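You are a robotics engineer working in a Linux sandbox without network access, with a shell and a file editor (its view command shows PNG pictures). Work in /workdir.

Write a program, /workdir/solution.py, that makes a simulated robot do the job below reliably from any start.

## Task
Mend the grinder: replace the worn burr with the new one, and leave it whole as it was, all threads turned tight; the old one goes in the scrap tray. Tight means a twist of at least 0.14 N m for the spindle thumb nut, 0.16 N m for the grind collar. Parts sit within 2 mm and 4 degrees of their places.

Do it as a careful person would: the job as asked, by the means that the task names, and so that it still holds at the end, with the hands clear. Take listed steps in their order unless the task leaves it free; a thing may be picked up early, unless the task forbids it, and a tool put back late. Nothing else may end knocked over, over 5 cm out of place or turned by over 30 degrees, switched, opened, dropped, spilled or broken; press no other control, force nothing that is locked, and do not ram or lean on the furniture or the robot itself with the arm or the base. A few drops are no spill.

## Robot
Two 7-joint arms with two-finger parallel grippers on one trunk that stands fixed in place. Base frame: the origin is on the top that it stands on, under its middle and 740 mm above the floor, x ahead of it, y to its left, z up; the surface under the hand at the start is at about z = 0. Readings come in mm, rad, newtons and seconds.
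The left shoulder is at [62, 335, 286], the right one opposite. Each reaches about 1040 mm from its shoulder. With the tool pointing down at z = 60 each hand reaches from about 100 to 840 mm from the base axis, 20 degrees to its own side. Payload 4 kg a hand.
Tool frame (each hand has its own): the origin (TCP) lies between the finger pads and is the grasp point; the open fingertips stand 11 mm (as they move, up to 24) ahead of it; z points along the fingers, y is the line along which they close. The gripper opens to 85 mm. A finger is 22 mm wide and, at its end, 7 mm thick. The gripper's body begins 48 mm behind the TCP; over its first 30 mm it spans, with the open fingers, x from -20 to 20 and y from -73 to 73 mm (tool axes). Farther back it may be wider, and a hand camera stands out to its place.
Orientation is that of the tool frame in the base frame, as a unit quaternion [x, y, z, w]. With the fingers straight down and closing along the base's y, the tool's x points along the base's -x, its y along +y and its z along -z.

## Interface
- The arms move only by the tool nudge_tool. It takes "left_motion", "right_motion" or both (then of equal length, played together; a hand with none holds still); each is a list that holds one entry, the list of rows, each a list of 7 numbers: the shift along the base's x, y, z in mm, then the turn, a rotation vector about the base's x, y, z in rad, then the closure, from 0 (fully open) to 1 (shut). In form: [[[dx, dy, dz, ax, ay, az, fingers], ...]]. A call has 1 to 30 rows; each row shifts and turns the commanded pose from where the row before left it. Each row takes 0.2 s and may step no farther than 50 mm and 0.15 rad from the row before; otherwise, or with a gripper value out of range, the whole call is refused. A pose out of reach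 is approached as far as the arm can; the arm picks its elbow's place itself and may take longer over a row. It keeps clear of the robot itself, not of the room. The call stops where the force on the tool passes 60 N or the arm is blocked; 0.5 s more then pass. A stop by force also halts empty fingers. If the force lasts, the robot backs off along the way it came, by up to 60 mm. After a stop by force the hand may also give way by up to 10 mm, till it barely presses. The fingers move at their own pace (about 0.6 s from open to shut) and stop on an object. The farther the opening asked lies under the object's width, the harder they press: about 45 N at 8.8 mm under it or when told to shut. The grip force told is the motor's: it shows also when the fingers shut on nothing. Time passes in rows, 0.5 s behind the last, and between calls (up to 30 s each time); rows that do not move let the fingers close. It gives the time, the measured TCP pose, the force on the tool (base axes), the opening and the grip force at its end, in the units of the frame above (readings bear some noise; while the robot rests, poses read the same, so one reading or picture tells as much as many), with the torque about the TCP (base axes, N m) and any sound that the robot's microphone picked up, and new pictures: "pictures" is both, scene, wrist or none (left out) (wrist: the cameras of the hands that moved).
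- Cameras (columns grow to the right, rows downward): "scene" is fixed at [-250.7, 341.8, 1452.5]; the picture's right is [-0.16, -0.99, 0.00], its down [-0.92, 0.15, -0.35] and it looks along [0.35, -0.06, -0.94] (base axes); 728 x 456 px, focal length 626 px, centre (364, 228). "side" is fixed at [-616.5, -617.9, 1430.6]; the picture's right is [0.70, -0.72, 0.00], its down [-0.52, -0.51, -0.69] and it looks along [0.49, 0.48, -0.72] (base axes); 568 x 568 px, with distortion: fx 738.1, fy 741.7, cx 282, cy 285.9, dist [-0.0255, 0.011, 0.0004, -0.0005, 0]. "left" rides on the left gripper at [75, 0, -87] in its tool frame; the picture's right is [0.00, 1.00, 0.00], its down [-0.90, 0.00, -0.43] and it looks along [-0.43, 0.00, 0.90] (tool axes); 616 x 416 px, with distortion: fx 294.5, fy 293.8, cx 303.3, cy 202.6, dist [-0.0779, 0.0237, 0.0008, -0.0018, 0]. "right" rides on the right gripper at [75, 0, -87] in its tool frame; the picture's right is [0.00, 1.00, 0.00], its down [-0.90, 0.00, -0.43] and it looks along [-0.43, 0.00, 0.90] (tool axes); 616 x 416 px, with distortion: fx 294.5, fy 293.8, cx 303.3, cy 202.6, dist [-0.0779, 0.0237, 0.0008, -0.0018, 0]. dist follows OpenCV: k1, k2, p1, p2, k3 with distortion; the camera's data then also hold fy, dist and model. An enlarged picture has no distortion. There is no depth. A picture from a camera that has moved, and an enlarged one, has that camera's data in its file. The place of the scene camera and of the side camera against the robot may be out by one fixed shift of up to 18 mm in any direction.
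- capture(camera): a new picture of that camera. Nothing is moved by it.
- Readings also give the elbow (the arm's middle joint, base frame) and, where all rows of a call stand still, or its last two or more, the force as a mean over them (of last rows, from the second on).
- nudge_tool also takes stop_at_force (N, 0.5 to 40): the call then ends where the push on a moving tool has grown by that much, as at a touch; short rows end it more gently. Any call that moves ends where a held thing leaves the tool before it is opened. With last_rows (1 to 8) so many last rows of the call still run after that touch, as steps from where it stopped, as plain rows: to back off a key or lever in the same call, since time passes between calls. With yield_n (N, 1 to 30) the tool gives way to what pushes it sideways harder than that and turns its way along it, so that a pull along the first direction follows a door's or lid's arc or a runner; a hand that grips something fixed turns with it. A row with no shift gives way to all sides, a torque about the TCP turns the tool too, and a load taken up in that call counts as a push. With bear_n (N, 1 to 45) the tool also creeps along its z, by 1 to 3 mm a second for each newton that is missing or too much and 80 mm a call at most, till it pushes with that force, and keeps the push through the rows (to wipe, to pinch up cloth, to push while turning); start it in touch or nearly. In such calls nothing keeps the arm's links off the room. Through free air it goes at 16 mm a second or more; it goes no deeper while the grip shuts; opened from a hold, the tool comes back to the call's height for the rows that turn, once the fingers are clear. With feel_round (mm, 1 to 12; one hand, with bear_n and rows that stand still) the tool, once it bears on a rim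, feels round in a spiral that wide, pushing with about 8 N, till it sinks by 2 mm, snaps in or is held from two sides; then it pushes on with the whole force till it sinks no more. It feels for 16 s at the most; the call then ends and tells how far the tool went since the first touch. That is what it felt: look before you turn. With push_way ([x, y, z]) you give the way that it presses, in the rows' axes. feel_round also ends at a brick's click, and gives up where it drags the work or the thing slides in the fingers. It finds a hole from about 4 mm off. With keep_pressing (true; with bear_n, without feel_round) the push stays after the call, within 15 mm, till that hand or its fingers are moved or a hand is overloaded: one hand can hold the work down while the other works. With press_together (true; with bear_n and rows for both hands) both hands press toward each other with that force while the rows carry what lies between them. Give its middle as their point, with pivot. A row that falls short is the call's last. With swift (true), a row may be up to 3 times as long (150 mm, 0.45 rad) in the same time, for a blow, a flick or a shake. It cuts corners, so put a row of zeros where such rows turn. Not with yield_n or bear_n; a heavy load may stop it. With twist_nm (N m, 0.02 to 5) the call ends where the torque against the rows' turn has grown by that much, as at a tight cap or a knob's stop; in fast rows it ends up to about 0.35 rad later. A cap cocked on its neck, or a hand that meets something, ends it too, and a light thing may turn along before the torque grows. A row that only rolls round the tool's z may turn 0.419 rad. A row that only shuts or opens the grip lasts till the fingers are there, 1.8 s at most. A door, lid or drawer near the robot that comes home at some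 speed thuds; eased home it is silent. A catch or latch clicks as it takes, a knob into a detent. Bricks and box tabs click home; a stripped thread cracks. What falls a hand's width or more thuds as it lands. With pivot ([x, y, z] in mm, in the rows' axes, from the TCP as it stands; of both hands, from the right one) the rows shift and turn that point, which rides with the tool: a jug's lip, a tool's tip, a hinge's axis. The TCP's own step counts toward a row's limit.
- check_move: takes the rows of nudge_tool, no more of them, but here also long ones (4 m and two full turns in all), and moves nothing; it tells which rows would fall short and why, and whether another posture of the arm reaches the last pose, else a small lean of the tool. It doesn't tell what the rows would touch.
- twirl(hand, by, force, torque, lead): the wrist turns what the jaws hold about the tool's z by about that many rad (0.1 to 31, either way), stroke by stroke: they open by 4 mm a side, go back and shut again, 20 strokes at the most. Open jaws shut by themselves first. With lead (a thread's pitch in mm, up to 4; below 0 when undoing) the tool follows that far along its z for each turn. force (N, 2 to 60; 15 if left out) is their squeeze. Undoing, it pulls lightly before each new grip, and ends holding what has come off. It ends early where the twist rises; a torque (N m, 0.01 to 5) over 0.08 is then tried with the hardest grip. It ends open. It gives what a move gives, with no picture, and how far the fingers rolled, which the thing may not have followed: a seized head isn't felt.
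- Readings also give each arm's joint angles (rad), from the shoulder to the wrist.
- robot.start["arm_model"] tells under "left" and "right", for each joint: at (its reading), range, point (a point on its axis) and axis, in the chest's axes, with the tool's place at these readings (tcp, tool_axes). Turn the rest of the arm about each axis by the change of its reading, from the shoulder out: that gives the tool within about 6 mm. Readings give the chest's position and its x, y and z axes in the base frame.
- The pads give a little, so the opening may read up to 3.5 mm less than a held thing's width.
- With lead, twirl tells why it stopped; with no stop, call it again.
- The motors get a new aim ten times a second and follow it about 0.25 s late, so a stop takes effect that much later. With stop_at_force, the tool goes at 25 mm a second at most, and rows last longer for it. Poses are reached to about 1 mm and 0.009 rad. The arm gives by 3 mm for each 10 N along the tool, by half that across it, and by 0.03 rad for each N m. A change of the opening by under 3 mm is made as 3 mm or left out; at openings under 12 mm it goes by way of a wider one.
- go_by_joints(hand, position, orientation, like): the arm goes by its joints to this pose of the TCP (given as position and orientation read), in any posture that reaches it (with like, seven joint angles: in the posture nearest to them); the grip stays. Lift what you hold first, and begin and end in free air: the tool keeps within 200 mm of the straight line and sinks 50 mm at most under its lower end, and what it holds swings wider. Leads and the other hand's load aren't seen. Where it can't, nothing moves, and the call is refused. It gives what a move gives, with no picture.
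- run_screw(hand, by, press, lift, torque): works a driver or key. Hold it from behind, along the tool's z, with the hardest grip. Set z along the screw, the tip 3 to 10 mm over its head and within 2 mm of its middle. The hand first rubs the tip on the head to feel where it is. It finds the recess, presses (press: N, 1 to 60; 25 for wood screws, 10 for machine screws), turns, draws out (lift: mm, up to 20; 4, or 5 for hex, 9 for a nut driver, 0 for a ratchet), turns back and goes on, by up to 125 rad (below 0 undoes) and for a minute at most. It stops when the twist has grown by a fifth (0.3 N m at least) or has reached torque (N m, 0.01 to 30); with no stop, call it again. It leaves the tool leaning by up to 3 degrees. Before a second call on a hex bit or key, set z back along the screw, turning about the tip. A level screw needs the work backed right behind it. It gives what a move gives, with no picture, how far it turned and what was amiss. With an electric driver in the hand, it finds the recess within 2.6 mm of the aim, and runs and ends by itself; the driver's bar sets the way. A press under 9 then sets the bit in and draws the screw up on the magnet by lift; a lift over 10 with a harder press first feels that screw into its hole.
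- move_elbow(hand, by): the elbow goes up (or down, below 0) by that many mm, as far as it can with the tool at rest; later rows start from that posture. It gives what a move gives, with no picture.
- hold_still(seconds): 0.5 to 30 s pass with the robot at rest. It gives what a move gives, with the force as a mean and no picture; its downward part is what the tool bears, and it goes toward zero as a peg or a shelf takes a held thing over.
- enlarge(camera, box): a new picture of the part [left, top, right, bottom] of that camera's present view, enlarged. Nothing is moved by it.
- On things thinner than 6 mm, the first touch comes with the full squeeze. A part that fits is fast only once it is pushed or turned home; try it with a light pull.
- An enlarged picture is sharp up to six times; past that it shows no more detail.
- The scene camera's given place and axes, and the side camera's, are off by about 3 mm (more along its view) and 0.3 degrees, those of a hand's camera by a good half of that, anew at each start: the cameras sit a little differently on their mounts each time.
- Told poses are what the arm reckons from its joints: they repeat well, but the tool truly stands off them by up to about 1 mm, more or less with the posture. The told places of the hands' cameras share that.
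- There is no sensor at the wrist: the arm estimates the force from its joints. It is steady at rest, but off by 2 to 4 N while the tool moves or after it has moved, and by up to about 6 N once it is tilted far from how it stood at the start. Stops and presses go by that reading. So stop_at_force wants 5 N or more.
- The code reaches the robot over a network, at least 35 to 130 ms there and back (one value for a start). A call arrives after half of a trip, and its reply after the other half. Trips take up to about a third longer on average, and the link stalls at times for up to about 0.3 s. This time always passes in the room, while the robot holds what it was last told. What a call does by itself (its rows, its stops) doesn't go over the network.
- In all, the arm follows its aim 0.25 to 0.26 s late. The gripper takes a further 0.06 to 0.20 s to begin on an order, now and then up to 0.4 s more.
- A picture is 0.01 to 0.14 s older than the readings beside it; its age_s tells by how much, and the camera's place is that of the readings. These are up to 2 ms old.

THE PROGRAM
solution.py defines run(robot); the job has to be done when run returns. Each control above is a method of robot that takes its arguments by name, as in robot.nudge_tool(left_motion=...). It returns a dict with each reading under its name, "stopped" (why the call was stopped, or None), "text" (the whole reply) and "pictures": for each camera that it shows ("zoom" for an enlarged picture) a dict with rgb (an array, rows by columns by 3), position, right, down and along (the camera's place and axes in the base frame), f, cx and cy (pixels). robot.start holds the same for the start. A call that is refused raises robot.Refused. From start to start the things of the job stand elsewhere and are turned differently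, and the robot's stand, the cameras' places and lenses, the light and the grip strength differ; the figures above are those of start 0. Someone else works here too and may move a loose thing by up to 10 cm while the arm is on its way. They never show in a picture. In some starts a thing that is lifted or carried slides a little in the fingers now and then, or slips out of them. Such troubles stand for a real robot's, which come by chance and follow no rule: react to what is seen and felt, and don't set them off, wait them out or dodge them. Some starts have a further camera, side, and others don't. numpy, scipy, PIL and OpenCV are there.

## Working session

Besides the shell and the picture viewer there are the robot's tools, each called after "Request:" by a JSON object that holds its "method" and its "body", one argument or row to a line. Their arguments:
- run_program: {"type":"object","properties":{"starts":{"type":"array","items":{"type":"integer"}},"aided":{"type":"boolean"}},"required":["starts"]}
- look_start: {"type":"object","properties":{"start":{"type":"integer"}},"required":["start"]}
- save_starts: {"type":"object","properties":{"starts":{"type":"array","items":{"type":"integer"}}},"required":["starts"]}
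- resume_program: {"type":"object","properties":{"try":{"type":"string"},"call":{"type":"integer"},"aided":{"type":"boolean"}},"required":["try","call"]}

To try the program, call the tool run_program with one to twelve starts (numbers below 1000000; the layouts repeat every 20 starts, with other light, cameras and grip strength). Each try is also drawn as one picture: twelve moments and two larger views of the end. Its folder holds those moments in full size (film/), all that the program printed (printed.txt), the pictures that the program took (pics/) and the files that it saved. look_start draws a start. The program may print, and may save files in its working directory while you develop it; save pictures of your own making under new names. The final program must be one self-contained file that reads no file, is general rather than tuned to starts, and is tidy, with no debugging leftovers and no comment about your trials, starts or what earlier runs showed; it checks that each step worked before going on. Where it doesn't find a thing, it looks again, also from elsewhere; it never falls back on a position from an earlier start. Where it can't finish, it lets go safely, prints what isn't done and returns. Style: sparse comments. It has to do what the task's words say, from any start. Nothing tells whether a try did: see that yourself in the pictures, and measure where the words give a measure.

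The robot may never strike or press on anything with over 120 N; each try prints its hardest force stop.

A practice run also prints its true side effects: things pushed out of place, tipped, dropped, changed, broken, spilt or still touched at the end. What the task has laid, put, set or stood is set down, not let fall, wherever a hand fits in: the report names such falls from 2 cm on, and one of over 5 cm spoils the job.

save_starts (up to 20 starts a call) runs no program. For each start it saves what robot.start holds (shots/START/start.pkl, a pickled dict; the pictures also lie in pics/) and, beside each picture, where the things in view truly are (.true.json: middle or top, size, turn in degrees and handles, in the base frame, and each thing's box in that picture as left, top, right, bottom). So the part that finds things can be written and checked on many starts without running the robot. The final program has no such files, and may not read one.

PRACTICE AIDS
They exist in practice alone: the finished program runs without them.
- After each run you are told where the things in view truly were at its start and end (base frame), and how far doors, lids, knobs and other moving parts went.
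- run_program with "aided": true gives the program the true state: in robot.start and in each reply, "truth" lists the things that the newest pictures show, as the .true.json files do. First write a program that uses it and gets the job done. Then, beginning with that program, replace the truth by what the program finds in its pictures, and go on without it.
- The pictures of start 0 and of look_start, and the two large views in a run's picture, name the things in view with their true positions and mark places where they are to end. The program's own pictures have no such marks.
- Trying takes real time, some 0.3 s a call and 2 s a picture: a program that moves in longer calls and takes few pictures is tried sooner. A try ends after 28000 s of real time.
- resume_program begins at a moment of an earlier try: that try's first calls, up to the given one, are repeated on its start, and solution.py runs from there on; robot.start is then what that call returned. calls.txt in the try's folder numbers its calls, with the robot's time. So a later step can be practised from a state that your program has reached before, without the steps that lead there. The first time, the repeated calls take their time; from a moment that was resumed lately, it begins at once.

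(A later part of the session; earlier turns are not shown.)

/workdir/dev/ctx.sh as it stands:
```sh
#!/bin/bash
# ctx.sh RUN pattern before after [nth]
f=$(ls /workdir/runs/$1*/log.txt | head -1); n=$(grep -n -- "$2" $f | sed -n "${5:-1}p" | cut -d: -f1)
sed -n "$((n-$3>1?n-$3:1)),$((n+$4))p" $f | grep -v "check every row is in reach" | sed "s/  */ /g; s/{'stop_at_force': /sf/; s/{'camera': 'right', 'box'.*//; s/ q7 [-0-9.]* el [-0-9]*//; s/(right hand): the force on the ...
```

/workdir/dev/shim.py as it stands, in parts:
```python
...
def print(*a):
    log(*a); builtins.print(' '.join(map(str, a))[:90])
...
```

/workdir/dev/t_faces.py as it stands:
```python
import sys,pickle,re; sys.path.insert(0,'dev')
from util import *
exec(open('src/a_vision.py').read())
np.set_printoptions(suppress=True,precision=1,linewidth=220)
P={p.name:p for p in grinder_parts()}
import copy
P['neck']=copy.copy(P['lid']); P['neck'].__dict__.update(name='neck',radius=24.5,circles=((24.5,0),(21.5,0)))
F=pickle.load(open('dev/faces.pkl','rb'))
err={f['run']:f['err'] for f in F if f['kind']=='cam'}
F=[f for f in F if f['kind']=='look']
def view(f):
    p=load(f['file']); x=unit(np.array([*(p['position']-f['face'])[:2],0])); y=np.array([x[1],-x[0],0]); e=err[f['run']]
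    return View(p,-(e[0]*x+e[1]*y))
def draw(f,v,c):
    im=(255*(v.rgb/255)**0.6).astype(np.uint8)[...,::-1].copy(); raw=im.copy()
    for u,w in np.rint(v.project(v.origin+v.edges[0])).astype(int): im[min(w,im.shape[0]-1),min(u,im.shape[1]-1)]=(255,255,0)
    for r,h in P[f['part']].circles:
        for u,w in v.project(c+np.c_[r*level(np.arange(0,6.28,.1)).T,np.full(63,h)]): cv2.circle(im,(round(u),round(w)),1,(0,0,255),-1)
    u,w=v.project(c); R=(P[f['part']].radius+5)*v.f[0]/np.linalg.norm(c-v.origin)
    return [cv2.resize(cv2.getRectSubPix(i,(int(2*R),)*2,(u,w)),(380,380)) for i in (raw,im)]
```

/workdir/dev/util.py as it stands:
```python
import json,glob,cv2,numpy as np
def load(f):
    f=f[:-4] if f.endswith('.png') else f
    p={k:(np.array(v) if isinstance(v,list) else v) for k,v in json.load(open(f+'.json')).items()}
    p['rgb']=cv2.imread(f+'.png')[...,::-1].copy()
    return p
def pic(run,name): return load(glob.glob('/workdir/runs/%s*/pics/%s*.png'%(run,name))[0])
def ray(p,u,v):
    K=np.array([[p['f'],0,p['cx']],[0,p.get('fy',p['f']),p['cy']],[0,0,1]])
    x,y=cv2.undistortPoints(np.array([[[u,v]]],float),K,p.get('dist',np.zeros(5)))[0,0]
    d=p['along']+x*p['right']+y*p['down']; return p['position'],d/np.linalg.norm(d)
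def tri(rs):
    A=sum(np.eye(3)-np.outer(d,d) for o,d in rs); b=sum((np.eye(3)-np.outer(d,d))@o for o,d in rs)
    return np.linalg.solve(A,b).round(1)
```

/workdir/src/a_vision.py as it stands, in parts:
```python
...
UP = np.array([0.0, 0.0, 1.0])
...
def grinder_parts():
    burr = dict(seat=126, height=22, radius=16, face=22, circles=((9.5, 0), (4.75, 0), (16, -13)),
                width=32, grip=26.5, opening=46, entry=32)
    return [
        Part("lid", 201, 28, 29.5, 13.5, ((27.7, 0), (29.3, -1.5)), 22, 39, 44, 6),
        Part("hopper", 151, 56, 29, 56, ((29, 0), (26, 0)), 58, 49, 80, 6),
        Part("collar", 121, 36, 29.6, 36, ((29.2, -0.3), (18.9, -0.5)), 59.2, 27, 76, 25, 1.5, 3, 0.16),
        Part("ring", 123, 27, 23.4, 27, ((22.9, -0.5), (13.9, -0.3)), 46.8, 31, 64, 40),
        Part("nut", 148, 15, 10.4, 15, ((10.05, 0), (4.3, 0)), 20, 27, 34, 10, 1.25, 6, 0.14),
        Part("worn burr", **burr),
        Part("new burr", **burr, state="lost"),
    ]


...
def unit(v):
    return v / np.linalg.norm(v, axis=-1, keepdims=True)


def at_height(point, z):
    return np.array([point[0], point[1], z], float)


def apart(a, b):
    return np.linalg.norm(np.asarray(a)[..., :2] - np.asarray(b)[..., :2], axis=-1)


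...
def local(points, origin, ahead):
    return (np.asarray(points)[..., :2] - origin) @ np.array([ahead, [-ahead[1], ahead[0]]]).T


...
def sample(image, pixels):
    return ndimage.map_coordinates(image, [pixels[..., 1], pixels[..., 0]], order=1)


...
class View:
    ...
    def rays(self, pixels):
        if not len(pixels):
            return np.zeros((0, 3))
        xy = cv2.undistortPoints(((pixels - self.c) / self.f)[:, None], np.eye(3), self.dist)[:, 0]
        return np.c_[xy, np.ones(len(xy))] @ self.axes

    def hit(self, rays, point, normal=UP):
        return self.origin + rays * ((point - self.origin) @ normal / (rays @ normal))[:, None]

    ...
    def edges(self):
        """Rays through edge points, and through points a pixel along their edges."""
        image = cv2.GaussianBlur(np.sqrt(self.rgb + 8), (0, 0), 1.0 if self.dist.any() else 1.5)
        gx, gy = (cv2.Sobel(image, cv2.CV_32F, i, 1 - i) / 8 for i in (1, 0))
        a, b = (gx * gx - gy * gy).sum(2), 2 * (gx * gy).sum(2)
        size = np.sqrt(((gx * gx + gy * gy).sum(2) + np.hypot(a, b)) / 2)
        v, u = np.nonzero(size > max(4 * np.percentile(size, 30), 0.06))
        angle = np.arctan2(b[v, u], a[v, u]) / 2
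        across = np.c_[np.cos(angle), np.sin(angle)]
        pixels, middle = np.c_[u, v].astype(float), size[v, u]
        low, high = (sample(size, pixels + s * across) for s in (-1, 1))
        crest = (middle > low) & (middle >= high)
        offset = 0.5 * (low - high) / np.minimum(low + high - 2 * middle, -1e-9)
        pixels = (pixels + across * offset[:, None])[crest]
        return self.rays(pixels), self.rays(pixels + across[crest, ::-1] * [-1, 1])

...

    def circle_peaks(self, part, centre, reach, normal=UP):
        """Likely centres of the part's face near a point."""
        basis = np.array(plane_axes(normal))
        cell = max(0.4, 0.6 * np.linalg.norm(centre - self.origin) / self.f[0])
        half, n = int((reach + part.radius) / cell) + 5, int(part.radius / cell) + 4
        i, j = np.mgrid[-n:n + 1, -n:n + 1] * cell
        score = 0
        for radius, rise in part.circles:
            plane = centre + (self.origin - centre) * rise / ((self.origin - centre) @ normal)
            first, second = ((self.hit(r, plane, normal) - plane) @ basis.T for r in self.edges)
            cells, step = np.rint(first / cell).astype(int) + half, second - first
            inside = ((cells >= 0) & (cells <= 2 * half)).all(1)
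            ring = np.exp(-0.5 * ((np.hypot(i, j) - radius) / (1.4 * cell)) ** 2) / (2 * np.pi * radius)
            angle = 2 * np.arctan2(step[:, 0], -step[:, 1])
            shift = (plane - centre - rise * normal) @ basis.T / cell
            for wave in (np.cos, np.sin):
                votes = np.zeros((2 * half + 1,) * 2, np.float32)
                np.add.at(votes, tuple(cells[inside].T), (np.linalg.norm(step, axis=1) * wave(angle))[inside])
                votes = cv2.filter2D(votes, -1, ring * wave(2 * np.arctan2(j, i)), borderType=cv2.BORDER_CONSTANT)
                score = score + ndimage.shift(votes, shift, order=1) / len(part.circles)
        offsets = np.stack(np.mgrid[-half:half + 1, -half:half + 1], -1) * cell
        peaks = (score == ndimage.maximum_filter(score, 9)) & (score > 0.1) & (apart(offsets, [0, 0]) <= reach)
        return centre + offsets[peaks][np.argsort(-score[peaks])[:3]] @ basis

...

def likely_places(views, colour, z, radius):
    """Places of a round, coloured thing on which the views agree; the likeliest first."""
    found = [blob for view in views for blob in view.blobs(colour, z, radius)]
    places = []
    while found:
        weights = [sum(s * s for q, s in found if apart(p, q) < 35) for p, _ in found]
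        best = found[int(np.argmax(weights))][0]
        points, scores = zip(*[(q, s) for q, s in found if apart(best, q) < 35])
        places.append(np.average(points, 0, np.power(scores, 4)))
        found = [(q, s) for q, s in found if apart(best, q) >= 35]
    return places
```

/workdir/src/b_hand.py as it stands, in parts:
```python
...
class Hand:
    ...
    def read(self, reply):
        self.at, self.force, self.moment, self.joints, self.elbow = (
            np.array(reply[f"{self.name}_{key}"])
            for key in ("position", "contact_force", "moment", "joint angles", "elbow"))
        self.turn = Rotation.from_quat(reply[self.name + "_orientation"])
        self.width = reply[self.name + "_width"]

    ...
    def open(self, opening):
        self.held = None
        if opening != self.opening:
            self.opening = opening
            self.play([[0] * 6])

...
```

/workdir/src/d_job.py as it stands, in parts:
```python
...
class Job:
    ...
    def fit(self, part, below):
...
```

```bash
cd /workdir && W=150 dev/ctx.sh 021_start53 "#415 " 7 9; echo; W=150 dev/ctx.sh 021_start41 "#330 " 5 14; echo;  W=150 dev/ctx.sh 021_start45 "#338 " 16 40 | grep -v "o30"
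```

```text
 > put_on (collar ring)
 #412 t624.5 enlarge 
 < find_face (collar [528.1 -56.6 36.4] 8) = ([529.64 -55.95 35.96] [0. 0. 1.] 0.81)
 < in_hand (collar) = [ 2.95 -1.26 -9. ]
 #414 t627.1 r n7 d[ 0. 0. 175.] a0.00 o45 -> [527.9, -57.0, 202.3] w 59.2 g 39.2 F [0.6, -0.2, -2.4] Mz -0.08 
 TRUTH collar [528.0, -57.0, 193.0] 0 145.0
 #415 t630.0 r n11 d[-230.5 162.2 20. ] a0.54 o45 -> [296.9, 105.2, 222.1] w 59.2 g 38.9 F [0.7, -1.5, -1.8] Mz 0.0 
 TRUTH collar [297.0, 106.0, 209.0] 0 -180.0
 #416 t630.0 enlarge 
 TRUTH collar [297.0, 105.0, 209.0] 0 -180.0
 < find_face (ring [318.56 144.77 150. ] 12) = ([318.51 144.48 147.98] [0. 0. 1.] 1.00)
 < measure (ring [318.56 144.77 123. ]) = ([318.69 144.8 123. ] 120.98)
 #417 t630.0 enlarge 
 TRUTH collar [297.0, 106.0, 208.0] 0 -180.0
 < find_face (collar [296.9 105.2 231.1] 8) = ([298.27 107.21 226.78] [0. 0. 1.] 0.71)
 < in_hand (collar) = [ 6.39 -1.36 -9. ]

 #325 t464.3 r n1 d[0. 0. 0.] a-0.04 o30 -> [233.3, 205.6, 182.3] w 30.4 g 0.1 F [0.1, 0.9, 1.3] Mz -0.09 
 #326 t465.1 r n1 d[0. 0. 0.] a-0.04 o30 -> [233.4, 205.5, 182.2] w 30.4 g 0.1 F [0.3, 1.5, 0.8] Mz -0.04 
 #327 t465.8 r n1 d[0. 0. 0.] a-0.04 o30 -> [233.6, 205.4, 182.2] w 30.4 g 0.0 F [-0.2, 1.4, 1.0] Mz -0.1 
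 #328 t466.6 r n1 d[0. 0. 0.] a-0.04 o30 -> [233.7, 205.3, 182.1] w 30.4 g 0.1 F [0.6, 1.3, 0.6] Mz -0.1 
 #329 t467.4 r n1 d[0. 0. 0.] a-0.04 o30 -> [233.6, 205.3, 182.1] w 30.4 g 0.1 F [0.4, 0.8, 0.5] Mz -0.06 
 #330 t468.3 r n1 d[0. 0. 0.] a0.00 o6 -> [233.7, 205.2, 182.8] w 19.1 g 40.1 F [0.4, 1.1, 1.9] Mz -0.1 
 TRUTH nut [234.0, 204.0, 161.0] 0 -159.0
 #331 t469.1 r n1 d[0. 0. 0.] a-0.04 o6 -> [233.7, 205.2, 182.8] w 19.1 g 39.8 F [0.3, 0.9, 1.3] Mz -0.11 
 #332 t469.9 r n1 d[0. 0. 0.] a-0.04 o6 -> [233.8, 205.2, 182.8] w 19.1 g 40.3 F [0.3, 0.5, 0.2] Mz -0.05 
 #333 t470.6 r n1 d[0. 0. 0.] a-0.04 o6 -> [233.8, 205.2, 182.8] w 19.1 g 39.6 F [0.3, 1.0, 0.0] Mz -0.19 
 #334 t471.4 r n1 d[0. 0. 0.] a-0.04 o6 -> [233.8, 205.2, 182.8] w 19.1 g 39.8 F [0.3, 0.7, 0.8] Mz -0.06 
 #335 t472.2 r n1 d[0. 0. 0.] a-0.04 o6 -> [233.9, 205.2, 182.7] w 19.1 g 39.3 F [0.0, 0.2, 0.3] Mz -0.04 
 #336 t472.9 r n1 d[0. 0. 0.] a-0.04 o6 -> [233.9, 205.1, 182.7] w 19.1 g 39.8 F [0.1, 0.4, -0.1] Mz -0.17 
 #337 t473.7 r n1 d[0. 0. 0.] a-0.04 o6 -> [234.0, 205.2, 182.7] w 19.1 g 40.2 F [0.6, 0.8, -0.6] Mz -0.3 
 #338 t474.5 r n1 d[0. 0. 0.] a-0.04 o6 -> [234.0, 205.2, 182.7] w 19.1 g 39.6 F [3.0, 0.8, -0.6] Mz -0.24 
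 #339 t475.2 r n1 d[0. 0. 0.] a-0.04 o6 -> [234.0, 205.2, 182.7] w 19.1 g 39.9 F [3.5, 0.7, -0.4] Mz -0.1 
 #340 t476.0 r n1 d[0. 0. 0.] a-0.04 o6 -> [234.0, 205.2, 182.7] w 19.1 g 39.8 F [3.7, 0.4, 0.3] Mz -0.15 
 #341 t476.8 r n1 d[0. 0. 0.] a-0.04 o6 -> [234.1, 205.1, 182.7] w 19.1 g 39.6 F [3.3, 0.7, 0.9] Mz -0.08 
 #342 t477.6 r n1 d[0. 0. 0.] a-0.04 o6 -> [234.1, 205.1, 182.7] w 19.1 g 40.4 F [2.8, 1.4, 0.8] Mz 0.03 
 #343 t478.3 r n1 d[0. 0. 0.] a-0.04 o6 -> [234.1, 205.1, 182.7] w 19.1 g 39.7 F [2.8, 2.1, 0.6] Mz -0.01 

 #325 t495.1 r n1 d[0. 0. 0.] a0.00 o6 -> [340.9, 191.3, 177.6] w 20.8 g 46.9 F [-1.3, -2.7, 1.3] Mz -0.05 
 #326 t499.1 r n15 d[ 0. 0. -1.1] a-2.90 o6 {'twist_nm': 0.3} -> [341.3, 191.1, 177.0] w 20.8 g 47.3 F [-0.3, -4.0, 4.8] Mz -0.09 
 #329 t505.5 r n1 d[0. 0. 0.] a0.00 o6 -> [340.8, 191.2, 177.6] w 20.8 g 45.8 F [0.1, -1.6, 1.9] Mz -0.06 
 #330 t509.6 r n15 d[ 0. 0. -1.1] a-2.90 o6 {'twist_nm': 0.3} -> [341.1, 191.2, 177.0] w 20.8 g 46.3 F [-0.5, -1.6, 5.7] Mz -0.04 
 TRUTH nut [341.0, 191.0, 159.0] 0 -108.0
 #333 t515.8 r n1 d[0. 0. 0.] a0.00 o6 -> [340.9, 191.1, 176.4] w 19.2 g 46.8 F [0.0, -1.0, 2.4] Mz -0.02 
 #334 t519.5 r n15 d[ 0. 0. -1.1] a-2.90 o6 {'twist_nm': 0.3} -> [341.2, 191.0, 175.8] w 19.2 g 46.6 F [-1.6, -4.7, 4.2] Mz -0.1 
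 #337 t525.8 r n1 d[0. 0. 0.] a0.00 o6 -> [341.0, 191.0, 174.7] w 20.8 g 46.6 F [1.0, -1.9, 1.2] Mz -0.08 
 #338 t529.4 r n15 d[ 0. 0. -1.1] a-2.90 o6 {'twist_nm': 0.3} -> [341.1, 191.2, 174.1] w 20.4 g 46.5 F [-0.2, -3.9, 2.8] Mz 0.07 
 TRUTH nut [341.0, 191.0, 158.0] 0 -76.0
 #341 t535.4 r n1 d[0. 0. 0.] a0.00 o6 -> [340.7, 191.4, 173.9] w 20.8 g 47.5 F [-1.0, -1.1, 1.2] Mz -0.04 
 #342 t539.1 r n15 d[ 0. 0. -1.1] a-2.90 o6 {'twist_nm': 0.3} -> [341.3, 191.1, 173.5] w 20.8 g 46.6 F [0.5, -4.5, 3.9] Mz 0.02 
 #345 t545.5 r n1 d[0. 0. 0.] a0.00 o6 -> [340.8, 191.0, 172.8] w 19.2 g 46.5 F [0.1, -1.1, 0.7] Mz -0.12 
 #346 t550.3 r n15 d[ 0. 0. -1.1] a-2.90 o6 {'twist_nm': 0.3} -> [341.2, 190.9, 172.4] w 19.2 g 46.8 F [0.0, -4.6, 3.4] Mz -0.11 
 TRUTH nut [341.0, 191.0, 157.0] 0 -44.0
 #349 t556.5 r n1 d[0. 0. 0.] a0.00 o6 -> [340.7, 191.5, 171.5] w 20.8 g 46.8 F [-1.1, -1.9, 2.5] Mz -0.01 
 #350 t560.1 r n15 d[ 0. 0. -1.1] a-2.90 o6 {'twist_nm': 0.3} -> [341.4, 190.8, 170.8] w 20.4 g 46.6 F [1.0, -3.5, 0.1] Mz -0.06 
 TRUTH nut [341.0, 191.0, 156.0] 0 149.0
 #353 t566.0 r n1 d[0. 0. 0.] a0.00 o6 -> [341.0, 191.1, 170.5] w 20.8 g 47.1 F [1.5, -0.7, 0.9] Mz -0.13 
 #354 t570.4 r n15 d[ 0. 0. -1.1] a-2.90 o6 {'twist_nm': 0.3} -> [341.3, 190.9, 170.4] w 20.8 g 46.6 F [-0.5, -3.8, 4.2] Mz 0.0 
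 TRUTH new burr [342.0, 191.0, 137.0] 0 126.0
 #357 t576.2 r n1 d[0. 0. 0.] a0.00 o6 -> [340.9, 191.0, 170.4] w 19.2 g 46.8 F [0.7, -2.4, 2.2] Mz -0.02 
 TRUTH new burr [341.0, 191.0, 137.0] 0 128.0
 #358 t579.4 r n15 d[ 0. 0. -1.1] a-2.90 o6 {'twist_nm': 0.3} -> [341.5, 191.3, 171.3] w 19.6 g 46.9 F [-1.2, -1.7, 1.8] Mz -0.25 ['stopped in row 12 
 TRUTH nut [341.0, 191.0, 155.0] 0 -119.0
 TRUTH nut [341.0, 191.0, 156.0] 0 -119.0
 #369 t590.3 r n1 d[0. 0. 0.] a0.00 o6 -> [341.3, 191.9, 171.9] w 20.0 g 46.3 F [1.0, -1.1, 1.2] Mz 0.12 
 #370 t591.1 r n1 d[0. 0. 0.] a-0.04 o6 -> [341.3, 191.9, 171.9] w 20.0 g 46.2 F [1.2, -1.4, 1.9] Mz 0.42 
 #371 t591.9 r n1 d[0. 0. 0.] a-0.04 o6 -> [341.3, 191.9, 171.9] w 20.0 g 46.7 F [1.1, -0.3, 1.0] Mz 0.48 
```

```bash
cd /workdir && cat > dev/t_faces2.py <<'E'
exec(open('/workdir/dev/t_faces.py').read())
import time
from multiprocessing import Pool
def one(f):
    v=view(f); r=v.find_face(P[f['part']],f['face'],f['reach']); c=r[0]
    return np.r_[(v.hit((c-v.origin)[None],f['face'] if len(r)==3 else f['face'][2])[0]-f['face'])[:2],c[2]-f['face'][2],r[-1]]
cv2.setNumThreads(0)
t=time.time(); R=np.array(Pool(2).map(one,F)); print('s per pic',(time.time()-t)*2/len(F)); np.save(sys.argv[1],R)
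E
export OMP_NUM_THREADS=1 OPENBLAS_NUM_THREADS=1; python3 dev/t_faces2.py /tmp/old.npy
python3 - <<'E'
s=open('src/a_vision.py').read()
a=s.index("    def circle_peaks"); b=s.index("def likely_places")
s=s[:a]+'''    def circle_peaks(self, part, centre, reach):
        """Likely centres of the upright part's face near a point."""
        cell = max(0.4, 0.6 * np.linalg.norm(centre - self.origin) / self.f[0])
        half, n = int((reach + part.radius) / cell) + 5, int(part.radius / cell) + 4
        i, j = np.mgrid[-n:n + 1, -n:n + 1] * cell
        score = 0
        for radius, rise in part.circles:
            first, second = ((self.hit(rays, centre[2] + rise) - centre)[:, :2] for rays in self.edges)
            cells, step = np.rint(first / cell).astype(int) + half, second - first
            inside = ((cells >= 0) & (cells <= 2 * half)).all(1)
            ring = np.exp(-0.5 * ((np.hypot(i, j) - radius) / (1.4 * cell)) ** 2) / (2 * np.pi * radius)
            angle = 2 * np.arctan2(step[:, 0], -step[:, 1])
            for wave in (np.cos, np.sin):
                votes = np.zeros((2 * half + 1,) * 2, np.float32)
                np.add.at(votes, tuple(cells[inside].T), (np.linalg.norm(step, axis=1) * wave(angle))[inside])
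                score += cv2.filter2D(votes, -1, ring * wave(2 * np.arctan2(j, i)), borderType=cv2.BORDER_CONSTANT)
        offsets = np.stack(np.mgrid[-half:half + 1, -half:half + 1], -1) * cell
        peaks = (score == ndimage.maximum_filter(score, 7)) & (score > 0.2) & (apart(offsets, [0, 0]) <= reach)
        return [centre + at_height(offset, 0) for offset in offsets[peaks][np.argsort(-score[peaks])[:2]]]

    def fit_face(self, part, centre):
        """The centre of the face, with its height from its size, and how well edges bear it out."""
        radii, rises = np.array(part.circles, float).T
        fine = max(0.45, np.linalg.norm(centre - self.origin) / self.f[0])
        near = apart(self.hit(self.edges[0], centre[2]), centre) < 2 * part.radius
        first, second = (rays[near] for rays in self.edges)

        def spokes(c, rays, which):
            return (self.hit(rays, c[2] + rises[which]) - c)[:, :2]

        def misfit(c, rays, which):
            return np.linalg.norm(spokes(c, rays, which), axis=1) - radii[which]

        for window in fine * np.array([3, 2.2, 1.6, 1.2, 1.2]):
            gaps = np.abs([misfit(centre, first, k) for k in range(len(radii))])
            which, gaps = gaps.argmin(0), gaps.min(0)
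            d = spokes(centre, first, which)
            use = (gaps < window) & (np.abs((unit(d) * unit(spokes(centre, second, which) - d)).sum(1)) < 0.65)
            if use.sum() < 15:
                return centre, 0.0
            centre = least_squares(misfit, centre, args=(first[use], which[use]), loss="cauchy", f_scale=window / 2).x
        sectors = np.zeros((len(radii), 36))
        sector = np.floor(np.arctan2(*d.T) / np.pi * 18).astype(int)
        np.maximum.at(sectors, (which[use], sector[use]), 1 - 0.3 * gaps[use] / window)
        return centre, sectors.mean()

    def find_face(self, part, centre, reach):
        toward = unit(self.origin - centre)
        peaks = [peak for rise in (-4, 0, 4) for peak in self.circle_peaks(part, centre + rise * toward, reach)]
        return max((self.fit_face(part, peak) for peak in peaks), key=lambda fit: fit[1], default=(centre, 0.0))


'''+s[b:]
s=s.replace('''    def hit(self, rays, point, normal=UP):
        return self.origin + rays * ((point - self.origin) @ normal / (rays @ normal))[:, None]''','''    def hit(self, rays, z):
        return self.origin + rays * ((z - self.origin[2]) / rays[..., 2])[..., None]''')
s=s.replace('''        gx, gy = (cv2.Sobel(''','''        image -= cv2.GaussianBlur(cv2.medianBlur(image, 5), (0, 0), 6) * PROM
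        gx, gy = (cv2.Sobel(''') if False else s
s=s.replace('''        crest = (middle > low) & (middle >= high)
''','''        flank = np.minimum(*(sample(size, pixels + s * across) for s in (-3, 3)))
        crest = (middle > low) & (middle >= high) & (middle - flank > 0.7 * least)
''').replace('''        v, u = np.nonzero(size > max(4 * np.percentile(size, 30), 0.06))
''','''        least = max(4 * np.percentile(size, 30), 0.06)
        v, u = np.nonzero(size > least)
''')
open('src/a_vision.py','w').write(s)
E
python3 dev/t_faces2.py /tmp/new.npy
cat > dev/t_faces3.py <<'E'
exec(open('/workdir/dev/t_faces.py').read())
O,N=np.load(sys.argv[1]),np.load(sys.argv[2])
bad=lambda f:(f['run'].endswith('51') and f['n']>243) or (f['run'].endswith('53') and f['n']>557)
for n in P:
    k=[i for i,f in enumerate(F) if f['part']==n and not bad(f)]
    print(n,len(k),'support',np.sort(N[k,3]*100).round().astype(int)[:9], 'median',np.median(N[k,3]).round(2))
k=[i for i,f in enumerate(F) if bad(f)]; print('absent/lying',np.sort(N[k,3]*100).round().astype(int)[-12:],np.sort(O[k,3]*100).round().astype(int)[-12:])
for i,f in enumerate(F):
    if not bad(f) and (np.abs(O[i,:2]-N[i,:2]).max()>0.3 or N[i,3]<0.8): print(i,f['run'][-2:],f['n'],f['part'],int(f['face'][2]),O[i,:3],O[i,3].round(2),N[i,:3],N[i,3].round(2))
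E
python3 dev/t_faces3.py /tmp/old.npy /tmp/new.npy
```

```text
s per pic 0.12594569782084097
s per pic 0.1832798648278867
lid 81 support [48 48 90 91 91 92 92 92 93] median 0.97
hopper 48 support [94 94 95 97 97 97 98 98 98] median 0.98
collar 48 support [62 63 65 65 72 74 74 76 78] median 0.83
ring 54 support [80 83 86 89 89 90 90 90 90] median 0.95
nut 50 support [ 0 97 97 97 97 97 98 98 98] median 0.98
worn burr 22 support [94 94 95 95 95 95 95 95 95] median 0.96
new burr 41 support [51 92 92 92 93 94 94 94 94] median 0.95
neck 10 support [92 92 92 92 93 93 93 93 93] median 0.93
absent/lying [55 56 57 57 58 59 60 62 63 64 74 80] [63 67 68 68 69 69 71 71 72 74 85 86]
0 40 9 lid 214 [ 3.1 15.8 -0.3] 0.79 [ 3.  16.6 -3.9] 0.98
1 40 12 lid 214 [-0.9 -1.6 -0.2] 0.76 [-0.7 -0.8 -3.8] 0.94
2 40 16 lid 214 [ 0.3 -1.   1.2] 0.81 [ 1.4 -1.4 -3.8] 0.96
3 40 20 lid 214 [ 0.6 -2.1 -0. ] 0.82 [-0.1 -1.8 -3.7] 0.98
4 40 26 lid 214 [-0. -0.  1.] 0.85 [-0.3 -1.  -3.8] 0.97
11 40 263 new burr 22 [15.  16.   7.5] 0.67 [17.3 15.8 10.2] 0.51
19 40 388 ring 27 [ 0.3 -0.2 -2.9] 0.83 [ 0.3 -0.3 -2.8] 0.8
24 40 440 collar 36 [-0.2 -0.  -1.7] 0.67 [-0.7 -0.5 -4.5] 0.63
26 40 467 collar 36 [ 0.1 -0.1 -1.4] 0.68 [ 0.1 -0.1 -1.4] 0.62
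32 40 553 lid 13 [-23.3   3.9   0.1] 0.65 [-23.2   7.1   5.1] 0.48
33 40 560 lid 13 [-22.1   2.7   0.3] 0.64 [-22.9   0.8  -0.1] 0.48
34 40 567 lid 13 [-13.8   0.5   0.9] 0.92 [-14.5  -0.4  -3.8] 0.96
35 40 571 lid 13 [-0.1  0.1  0.9] 0.88 [-0.8 -0.7 -4.1] 0.97
37 40 589 lid 214 [ 0.7 -0.9  0.1] 0.86 [-0.1 -0.9 -4. ] 0.96
59 41 545 collar 36 [-0.3  0.4  0.9] 0.76 [ 0.5  0.3 -2.5] 0.8
74 42 71 collar 157 [0.3 0.2 1.3] 0.85 [ 0.1  0.8 -1.5] 0.84
86 42 385 ring 27 [-0.7 -0.5 -1.3] 0.93 [-1.1 -0.2 -4. ] 0.91
89 42 410 collar 36 [0.1 0.6 2.1] 0.68 [ 1.3  1.3 -4.4] 0.74
91 42 470 collar 157 [-0.1 -0.5  1.6] 0.9 [-0.2  0.1 -1.1] 0.85
122 43 411 collar 36 [ 0.5 -0.2  3.1] 0.74 [ 1.5  0.4 -1.9] 0.74
144 45 276 neck 127 [-0.2  0.5  1. ] 1.0 [-0.   0.2  2.7] 0.92
151 45 401 ring 150 [0.4 0.5 2.5] 0.97 [ 0.5 -0.2 -0.6] 0.96
152 45 407 collar 36 [0.6 0.5 1.1] 0.71 [ 1.5  1.3 -4.2] 0.76
156 45 478 collar 157 [-0.3 -0.8  0.7] 0.89 [-0.2  0.  -2.9] 0.81
182 46 410 collar 36 [0.1 0.  1.4] 0.9 [ 0.9 -0.1 -1.6] 0.87
186 46 481 collar 157 [-0.5 -0.2  1.7] 0.9 [-0.6  0.6 -1.5] 0.81
191 47 9 lid 214 [2.9 9.3 1. ] 0.81 [ 2.4  8.4 -3.6] 0.95
192 47 12 lid 214 [-0.9  0.6  0.3] 0.82 [-0.6  1.4 -3.5] 0.97
193 47 16 lid 214 [-0.7  0.5  0.6] 0.83 [-1.1 -0.3 -3.3] 0.96
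194 47 20 lid 214 [-0.8  0.4  0.5] 0.79 [-1.6  0.6 -3.5] 0.97
195 47 26 lid 214 [-0.1 -0.2  0.7] 0.78 [-0.9  0.  -3.3] 0.96
220 47 528 collar 36 [ 0.   1.  -1.2] 0.85 [ 0.   1.  -1.2] 0.79
222 47 555 collar 36 [-0.4  0.4 -1.2] 0.83 [-0.4  0.4 -1.2] 0.78
224 47 582 collar 36 [-0.2  1.4 -1. ] 0.85 [-0.2  1.4 -1. ] 0.78
232 47 697 lid 13 [-0.3  1.6  1.3] 0.93 [-0.7  0.6 -3.6] 0.95
234 47 715 lid 214 [ 0.1 -0.2  0.9] 0.79 [-0.8 -0.1 -3.4] 0.96
242 48 125 ring 150 [0.3 0.7 1.8] 1.0 [-0.   0.1 -3.5] 0.97
266 49 407 collar 36 [-0.3 -0.1  1.5] 0.82 [ 0.5  0.6 -2.6] 0.8
282 51 125 ring 150 [0.7 0.3 0.2] 1.0 [ 0.7 -0.  -1.3] 0.97
340 52 137 ring 150 [-0.2  0.8  0.7] 1.0 [ 0.1  0.5 -0.9] 0.95
341 52 139 ring 150 [-0.3  0.8  0.7] 1.0 [ 0.1  0.4 -1.7] 0.95
350 52 318 nut 15 [0. 0. 0.] 0.0 [0. 0. 0.] 0.0
359 52 531 collar 36 [0.9 0.6 0.9] 0.79 [0.9 0.6 0.9] 0.72
368 53 9 lid 214 [7.3 0.6 0.3] 0.83 [ 6.6 -0.2 -4.6] 0.96
369 53 12 lid 214 [ 1.2 -1.1  0.9] 0.82 [ 0.2 -0.7 -4.3] 0.96
370 53 16 lid 214 [ 1.  -1.2  1. ] 0.82 [ 1.9 -1.9 -4.3] 0.97
371 53 20 lid 214 [ 1.  -1.4  1.1] 0.86 [ 0.5 -2.3 -4.2] 0.97
372 53 26 lid 214 [ 0.3 -0.2  0.8] 0.83 [-0.5 -0.8 -4.2] 0.97
373 53 48 hopper 207 [-0.3  2.3 -1.9] 0.78 [ 0.1 -1.1 -4.3] 0.98
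389 53 407 collar 36 [-0.7 -1.  -2. ] 0.69 [-0.7 -1.  -2. ] 0.65
391 53 434 collar 36 [ 0.  -0.2 -2.4] 0.76 [ 0.  -0.2 -2.4] 0.65
```

```bash
cd /workdir && python3 - <<'E'
exec(open('/workdir/dev/t_faces.py').read())
ims=[]
for i in (89,156,26,19):
    f=F[i]; v=view(f); c,s=v.find_face(P[f['part']],f['face'],f['reach']); ims.append(np.vstack(draw(f,v,c)))
cv2.imwrite('v/f.png',np.hstack(ims))
N=np.load('/tmp/new.npy');O=np.load('/tmp/old.npy')
for r in err:
    print(r[-2:],*['%s %+.1f'%(n[:4],np.median([(O if n in('ring','collar','neck') else N)[i,2] for i,f in enumerate(F) if f['run']==r and f['part']==n and (N[i,3]>0.85 or n=='collar')] or [np.nan])) for n in P])
E
```

```text
40 lid -3.8 hopp -3.5 coll -2.0 ring -1.0 nut -2.0 worn -4.0 new  -4.1 neck +0.2
41 lid -1.5 hopp -1.6 coll +0.1 ring -0.1 nut +1.0 worn -1.9 new  -2.0 neck +2.2
42 lid +0.1 hopp +0.1 coll +1.6 ring +1.8 nut +1.9 worn -0.1 new  +0.2 neck +1.7
43 lid +1.0 hopp +1.1 coll +2.6 ring +2.2 nut +3.4 worn +0.8 new  +0.8 neck +3.7
45 lid -1.1 hopp -1.1 coll +0.9 ring +2.3 nut +1.0 worn -1.2 new  -1.4 neck +1.0
46 lid -0.2 hopp -0.3 coll +1.6 ring +1.9 nut +1.5 worn -0.9 new  -1.4 neck +1.1
47 lid -3.5 hopp -3.3 coll -1.5 ring -2.2 nut -1.7 worn -3.5 new  -4.5 neck -2.1
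48 lid +0.1 hopp +0.3 coll +1.8 ring +1.8 nut +2.3 worn -0.6 new  +nan neck +nan
49 lid -0.5 hopp -0.6 coll +1.3 ring +1.0 nut +1.5 worn -1.1 new  -1.1 neck +1.2
51 lid -1.7 hopp -1.3 coll -0.2 ring +0.2 nut +1.1 worn -1.6 new  +nan neck +nan
52 lid -1.5 hopp -1.2 coll -0.0 ring +0.7 nut +0.3 worn -1.9 new  -1.4 neck +0.4
53 lid -4.3 hopp -4.3 coll -2.5 ring -2.2 nut -2.6 worn -4.7 new  -4.7 neck -1.2
```

View /workdir/v/f.png

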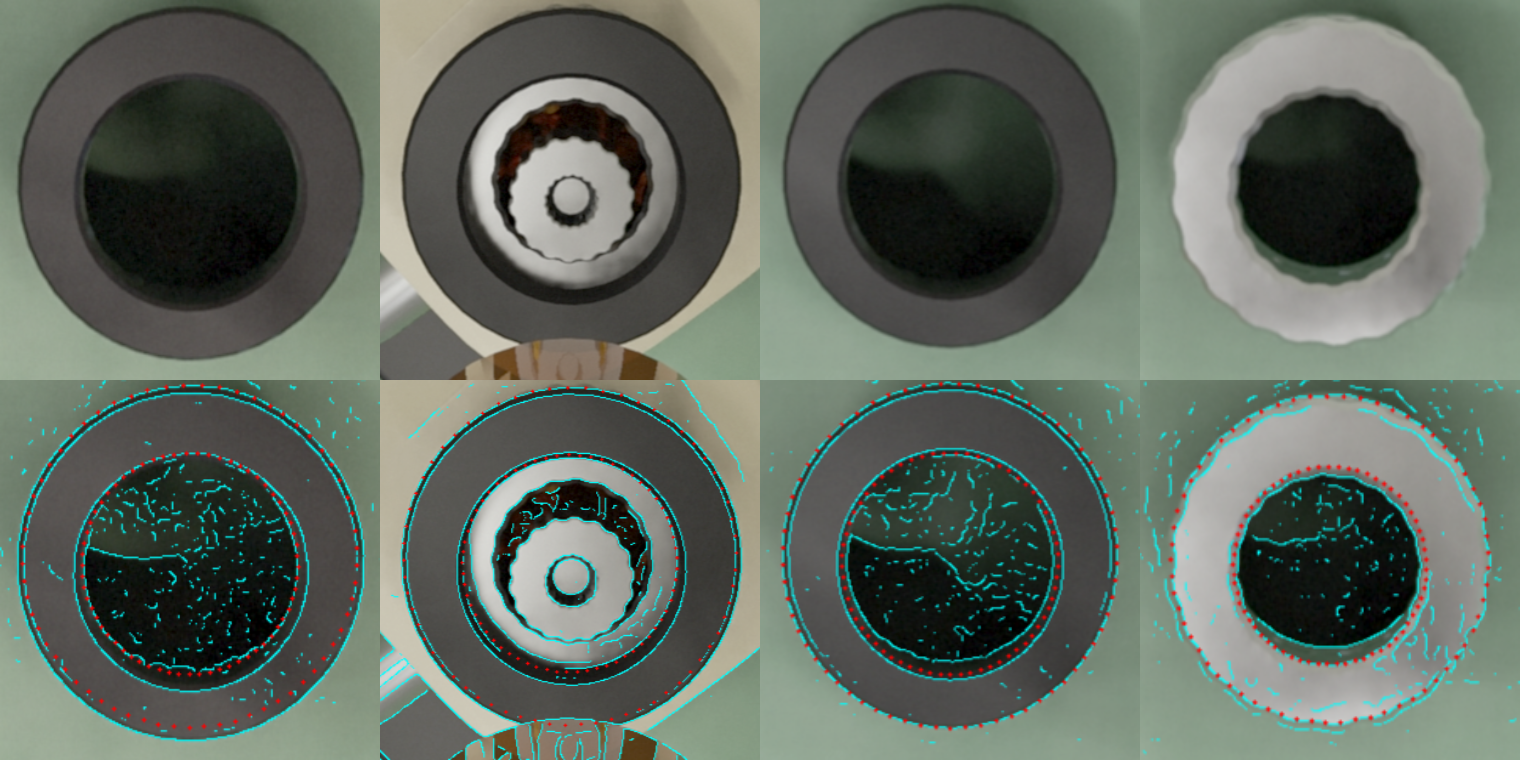

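```bash
cd /workdir && cat >> dev/t_faces.py <<'E'
ZB=dict(zip('40 41 42 43 45 46 47 48 49 51 52 53'.split(),(-3.8,-1.5,.1,1,-1.1,-.2,-3.5,.1,-.5,-1.7,-1.5,-4.3)))
_view=view
def view(f):
    v=_view(f); v.origin=v.origin-ZB[f['run'][-2:]]*unit(v.origin-f['face']); return v
bad=lambda f:(f['run'].endswith('51') and f['n']>243) or (f['run'].endswith('53') and f['n']>557)
E
cat > dev/t_polar.py <<'E'
exec(open('/workdir/dev/t_faces.py').read())
O=np.load('/tmp/old.npy')
P['collar'].circles=((29.5,-0.5),(19.7,0)); P['ring'].circles=((23.1,-0.3),(14.2,0)); P['neck'].circles=((24.7,0),(21.8,0)); P['nut'].circles=((10.15,0),(4.4,0))
ims=[]
for n,bands in (('collar',(29.5,19.5)),('ring',(23,14)),('neck',(25,21.5)),('nut',(10,4.5))):
  for ong in ((0,1) if n!='neck' else (1,)):
    A=np.zeros((2,160,180))
    for i,f in enumerate(F):
        if f['part']!=n or bad(f) or O[i,3]<.6 or (f['face'][2]>100)!=ong: continue
        v=view(f); c,s=v.fit_face(P[n],f['face']+[*O[i,:2],0]); c=v.hit(c-v.origin,f['face'][2])
        d=v.hit(v.edges[0],c[2])-c; r=apart(d,[0,0]); a=(np.arctan2(d[:,1],d[:,0])-np.arctan2(*(v.origin-c)[1::-1])+np.pi)%(2*np.pi)
        for k,b in enumerate(bands): A[k]+=np.histogram2d(-r,a,(160,180),((-b-3,-b+3),(0,2*np.pi)))[0]>0
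    im=np.vstack([np.clip(cv2.GaussianBlur(a,(0,0),1)/np.percentile(a,99.3),0,1)**.7*255 for a in A]).astype(np.uint8); im=cv2.cvtColor(cv2.resize(im,(360,320)),cv2.COLOR_GRAY2BGR)
    for k,b in enumerate(bands):
        for t in (-2,-1,0,1,2): y=int(k*160+80-t*160/6); cv2.line(im,(0,y),(10,y),(0,255,255)); cv2.putText(im,str(b+t),(12,y+4),0,.35,(0,255,255))
    cv2.putText(im,n+(' on grinder' if ong else ''),(120,14),0,.5,(0,255,0)); im[160]=im[:,-1]=(255,0,0); ims.append(im)
ims.append(im*0); cv2.imwrite('v/f.png',np.vstack([np.hstack(ims[:4]),np.hstack(ims[4:])]))
E
python3 dev/t_polar.py
```

```text
(no output)
```

View /workdir/v/f.png

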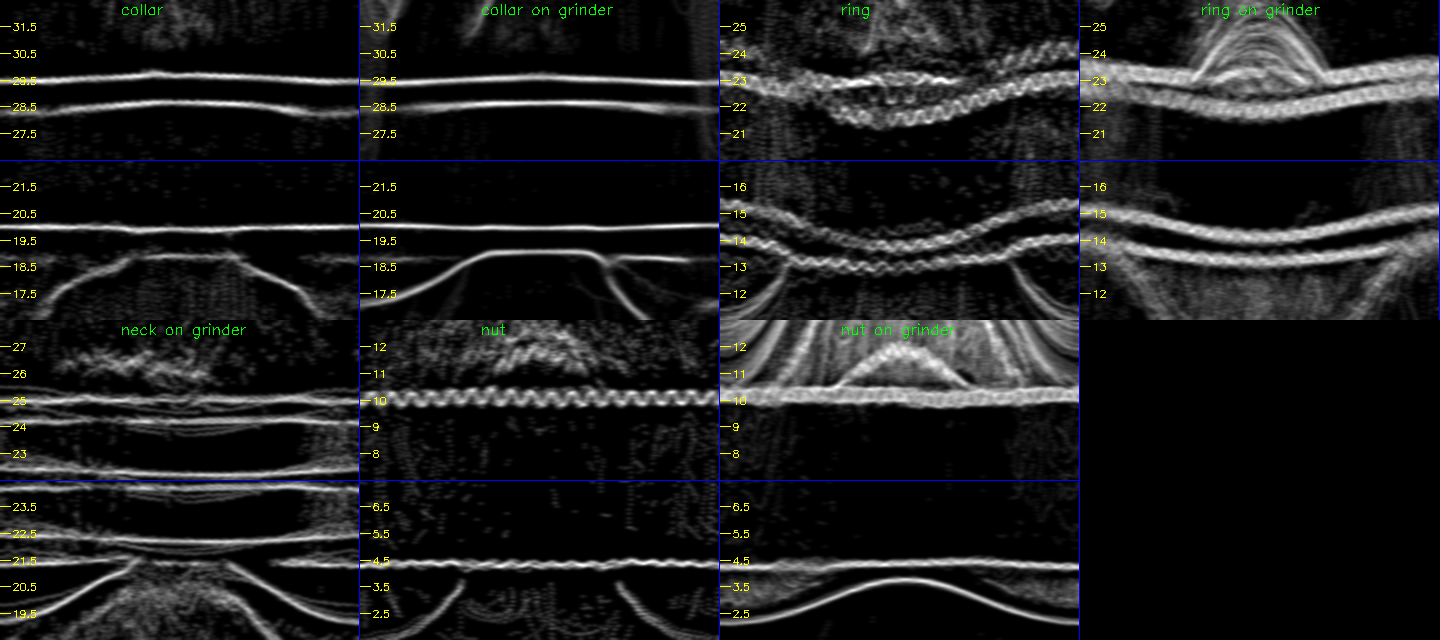

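```bash
cd /workdir && export OMP_NUM_THREADS=1 OPENBLAS_NUM_THREADS=1; python3 - <<'E'
s=open('src/a_vision.py').read()
s=s.replace("((29.2, -0.3), (18.9, -0.5))","((29.65, -0.8), (28.5, 0), (19.95, 0))").replace("((22.9, -0.5), (13.9, -0.3))","((23.3, -0.8), (22.2, 0), (14.65, 0), (13.65, -0.8))").replace("((10.05, 0), (4.3, 0))","((10.15, 0), (4.35, 0))")
open('src/a_vision.py','w').write(s)
E
sed -i 's/circles=((24.5,0),(21.5,0))/circles=((25.15,-0.7),(24.15,0),(22.35,0))/' dev/t_faces.py
python3 dev/t_faces2.py /tmp/new2.npy; cat > dev/t_faces3.py <<'E'
exec(open('/workdir/dev/t_faces.py').read())
N=np.load(sys.argv[1])
for n in P:
    k=[i for i,f in enumerate(F) if f['part']==n and not bad(f)]; g=[i for i in k if N[i,3]>.6]
    print(n,len(k),'support',np.sort(N[k,3]*100).round().astype(int)[:9], 'median',np.median(N[k,3]).round(2),'dz',np.percentile(N[g,2],[0,10,50,90,100]))
k=[i for i,f in enumerate(F) if bad(f)]; print('absent/lying',np.sort(N[k,3]*100).round().astype(int)[-12:])
for r in err:
    k=[i for i,f in enumerate(F) if f['run']==r and f['face'][2]>100 and not bad(f)][4:]
    xy=np.array([F[i]['face'][:2]+N[i,:2] for i in k]); m=np.median([p for p,i in zip(xy,k) if F[i]['part'] in('nut','collar','neck')],0)
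    d=local(xy,m,unit(m-[62,-335]))
    print(r[-2:],' '.join('%s%+.1f%+.1f'%(F[i]['part'][:3],*p) for i,p in list(zip(k,d))[:19]))
E
python3 dev/t_faces3.py /tmp/new2.npy
```

```text
s per pic 0.18914940704309285
lid 81 support [48 49 90 91 91 92 92 92 93] median 0.97 dz [-0.4 -0.2 -0.   0.1  0.4]
hopper 48 support [94 94 95 97 97 97 98 98 98] median 0.98 dz [-0.6 -0.3  0.1  0.3  4.5]
collar 48 support [87 87 87 88 88 88 89 89 90] median 0.97 dz [-0.4 -0.2  0.1  0.4  0.5]
ring 54 support [79 81 81 82 82 83 83 84 87] median 0.96 dz [-0.6 -0.2  0.1  0.6  0.8]
nut 50 support [ 0 97 97 97 97 97 98 98 98] median 0.98 dz [-1.4 -0.9  0.2  1.1  1.6]
worn burr 22 support [94 94 95 95 95 95 95 95 95] median 0.96 dz [-0.9 -0.8 -0.3 -0.   0.3]
new burr 41 support [47 92 92 92 93 93 94 94 94] median 0.95 dz [-1.9 -1.5 -0.5  0.3  0.8]
neck 10 support [85 90 93 94 95 95 96 96 96] median 0.95 dz [-0.5 -0.4 -0.1  0.2  0.7]
absent/lying [55 56 56 57 58 62 63 63 63 64 74 91]
40 lid-0.1-0.0 hop-0.5+0.1 col+0.2+0.1 rin-0.1+0.2 nut+0.1-0.1 wor-0.2-0.0 nec-0.4+0.1 new+0.0-0.0 new-0.1+0.1 nut-0.0-0.0 nut-0.3+0.0 nut+0.0+0.0 rin+0.2-0.2 rin+0.1-0.0 rin+0.3+0.1 col+0.1+0.1 col-0.0-0.0 hop-0.6-0.5 hop-0.9-0.6
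41 lid-0.2+0.2 hop+0.2+0.1 col+0.1+0.3 rin+0.1-0.1 nut-0.2-0.3 wor+0.4+0.2 nec+0.2+0.4 new+0.1+0.1 new+0.4+0.4 nut-0.4-0.3 nut+0.0+0.0 rin-0.7+0.5 rin-0.5+0.3 col-0.1-0.0 col+0.3-0.1 hop+0.9-0.1 hop+0.7-0.0 lid+0.9+0.6
42 lid-0.4+0.1 hop-0.3+0.2 col-0.1+0.1 rin-0.2+0.1 nut-0.1+0.0 wor-0.1+0.1 nec-0.1-0.1 new+0.0+0.3 new+0.0+0.4 nut+0.1-0.1 nut+0.0-0.1 rin+0.2+0.4 rin+0.2+0.3 col+0.3+0.2 col+0.2+0.3 col+0.8-0.3 hop+1.5+0.0 hop+1.3-0.0 lid+1.9-0.1
43 lid-0.2-0.0 hop-0.5-0.4 col-0.1+0.1 rin-0.3+0.2 nut-0.1-0.0 wor-0.0+0.1 nec-0.0+0.3 new-0.4-0.3 new-0.4+0.4 nut-0.2-0.3 nut+0.0-0.1 rin-0.0-0.5 rin-0.1-0.3 col+0.1-0.2 col+0.3+0.1 hop-0.4-0.9 hop-0.3-0.8 lid+0.2-1.4
45 lid-0.2+0.1 hop-0.4+0.7 col-0.2+0.4 rin+0.2+0.1 nut-0.4+0.1 wor-0.1+0.1 nec-0.3+0.1 new-0.8+1.0 new-0.2+0.4 nut+0.2-0.2 nut+0.0-0.1 rin+0.3-0.2 rin+0.4-0.0 col+0.2+0.1 col-0.2-0.1 hop+0.1-0.0 hop-0.2+0.2 lid+0.3-0.2
46 lid-0.2+0.3 hop-0.2-0.0 col-0.2-0.1 rin-0.1+0.5 nut-0.3+0.0 wor-0.2+0.0 nec-0.2-0.2 new-0.0-0.6 new-0.2-0.7 nut+0.0-0.0 nut+0.1-0.1 rin-0.1+0.0 rin-0.1-0.1 col+0.0+0.0 col-0.1+0.2 hop-0.3+0.1 hop-0.0+0.5 lid-0.2+0.5
47 lid-0.2-0.0 hop+0.0-0.6 col-0.5-0.1 rin-0.2-0.0 nut-0.1-0.1 wor-0.1-0.2 nec-0.3-0.1 new+0.1+0.2 new+0.8-0.2 nut+0.3-0.2 nut+0.2-0.3 nut+0.1-0.2 nut+0.6-0.1 nut+0.2-0.0 nut-0.2+0.1 rin-0.4+0.7 rin-0.5+0.9 rin-0.1+0.7 rin-0.7+0.5
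48 lid-0.2+0.1 hop-0.1-0.1 col+0.0+0.0 rin-0.2+0.2 nut-0.0-0.0 wor-0.1-0.1
49 lid-0.1+0.2 hop-0.3+0.1 col-0.1+0.2 rin+0.0+0.4 nut+0.2+0.1 wor+0.2+0.1 nec-0.3+0.2 new-0.3+0.1 new-0.2-0.2 nut+0.0+0.0 nut+0.1+0.1 rin+0.1-0.3 rin+0.1-0.4 col-0.0-0.2 col+0.1-0.1 hop+0.2+0.7 hop+0.3+0.4 lid+1.0+0.9
51 lid-0.1-0.2 hop-0.3+0.1 col-0.0-0.0 rin+0.3+0.2 nut+0.0+0.0 wor-0.2-0.0
52 lid-0.2-0.2 hop-0.1+0.1 col+0.0+0.0 rin-0.2-0.2 rin+0.0+0.3 rin+0.1+0.4 nut-0.0+0.0 wor-0.2-0.1 nec-0.2-0.2 new-0.2-0.9 new-0.0-0.8 nut-0.2+0.1 nut-0.2-0.2 rin-0.7-0.8 rin-0.7-0.7 col+0.0+0.0 col+0.2-0.1 hop+0.4+0.3 hop+0.4-0.1
53 lid+0.0+0.2 hop+0.1-0.6 col+0.3+0.1 rin+0.1-0.0 nut+0.0+0.0 wor-0.3+0.3 nec-0.4+0.1 new-0.5-0.2 new-0.3+0.0 nut+0.2-0.0 nut+0.0+0.0 rin-0.6-0.2 rin-0.4-0.0 rin-0.5-0.5 col-0.4-0.1 col+0.1-0.1 hop+2.3+0.7 hop+2.3+0.6
```

```bash
cd /workdir && python3 - <<'E'
exec(open('/workdir/dev/t_faces.py').read())
N=np.load('/tmp/new2.npy'); ims=[]
for i,f in enumerate(F):
    if bad(f) and N[i,3]>.635:
        print(i,f['run'],f['part'],f['face'],N[i]); v=view(f); c,s=v.find_face(P[f['part']],f['face'],f['reach']); ims.append(draw(f,v,c)[1])
cv2.imwrite('v/f.png',np.hstack(ims))
E
```

```text
316 021_start51 worn burr [ 549.9 -102.9  148. ] [ 0.1 -0.7 14.6  0.7]
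403 021_start53 hopper [313.1 -19.6  56. ] [ 2.2  0.6 -6.4  0.6]
405 021_start53 collar [318.8 144.8 157. ] [-0.3 -0.2  0.1  0.9]
```

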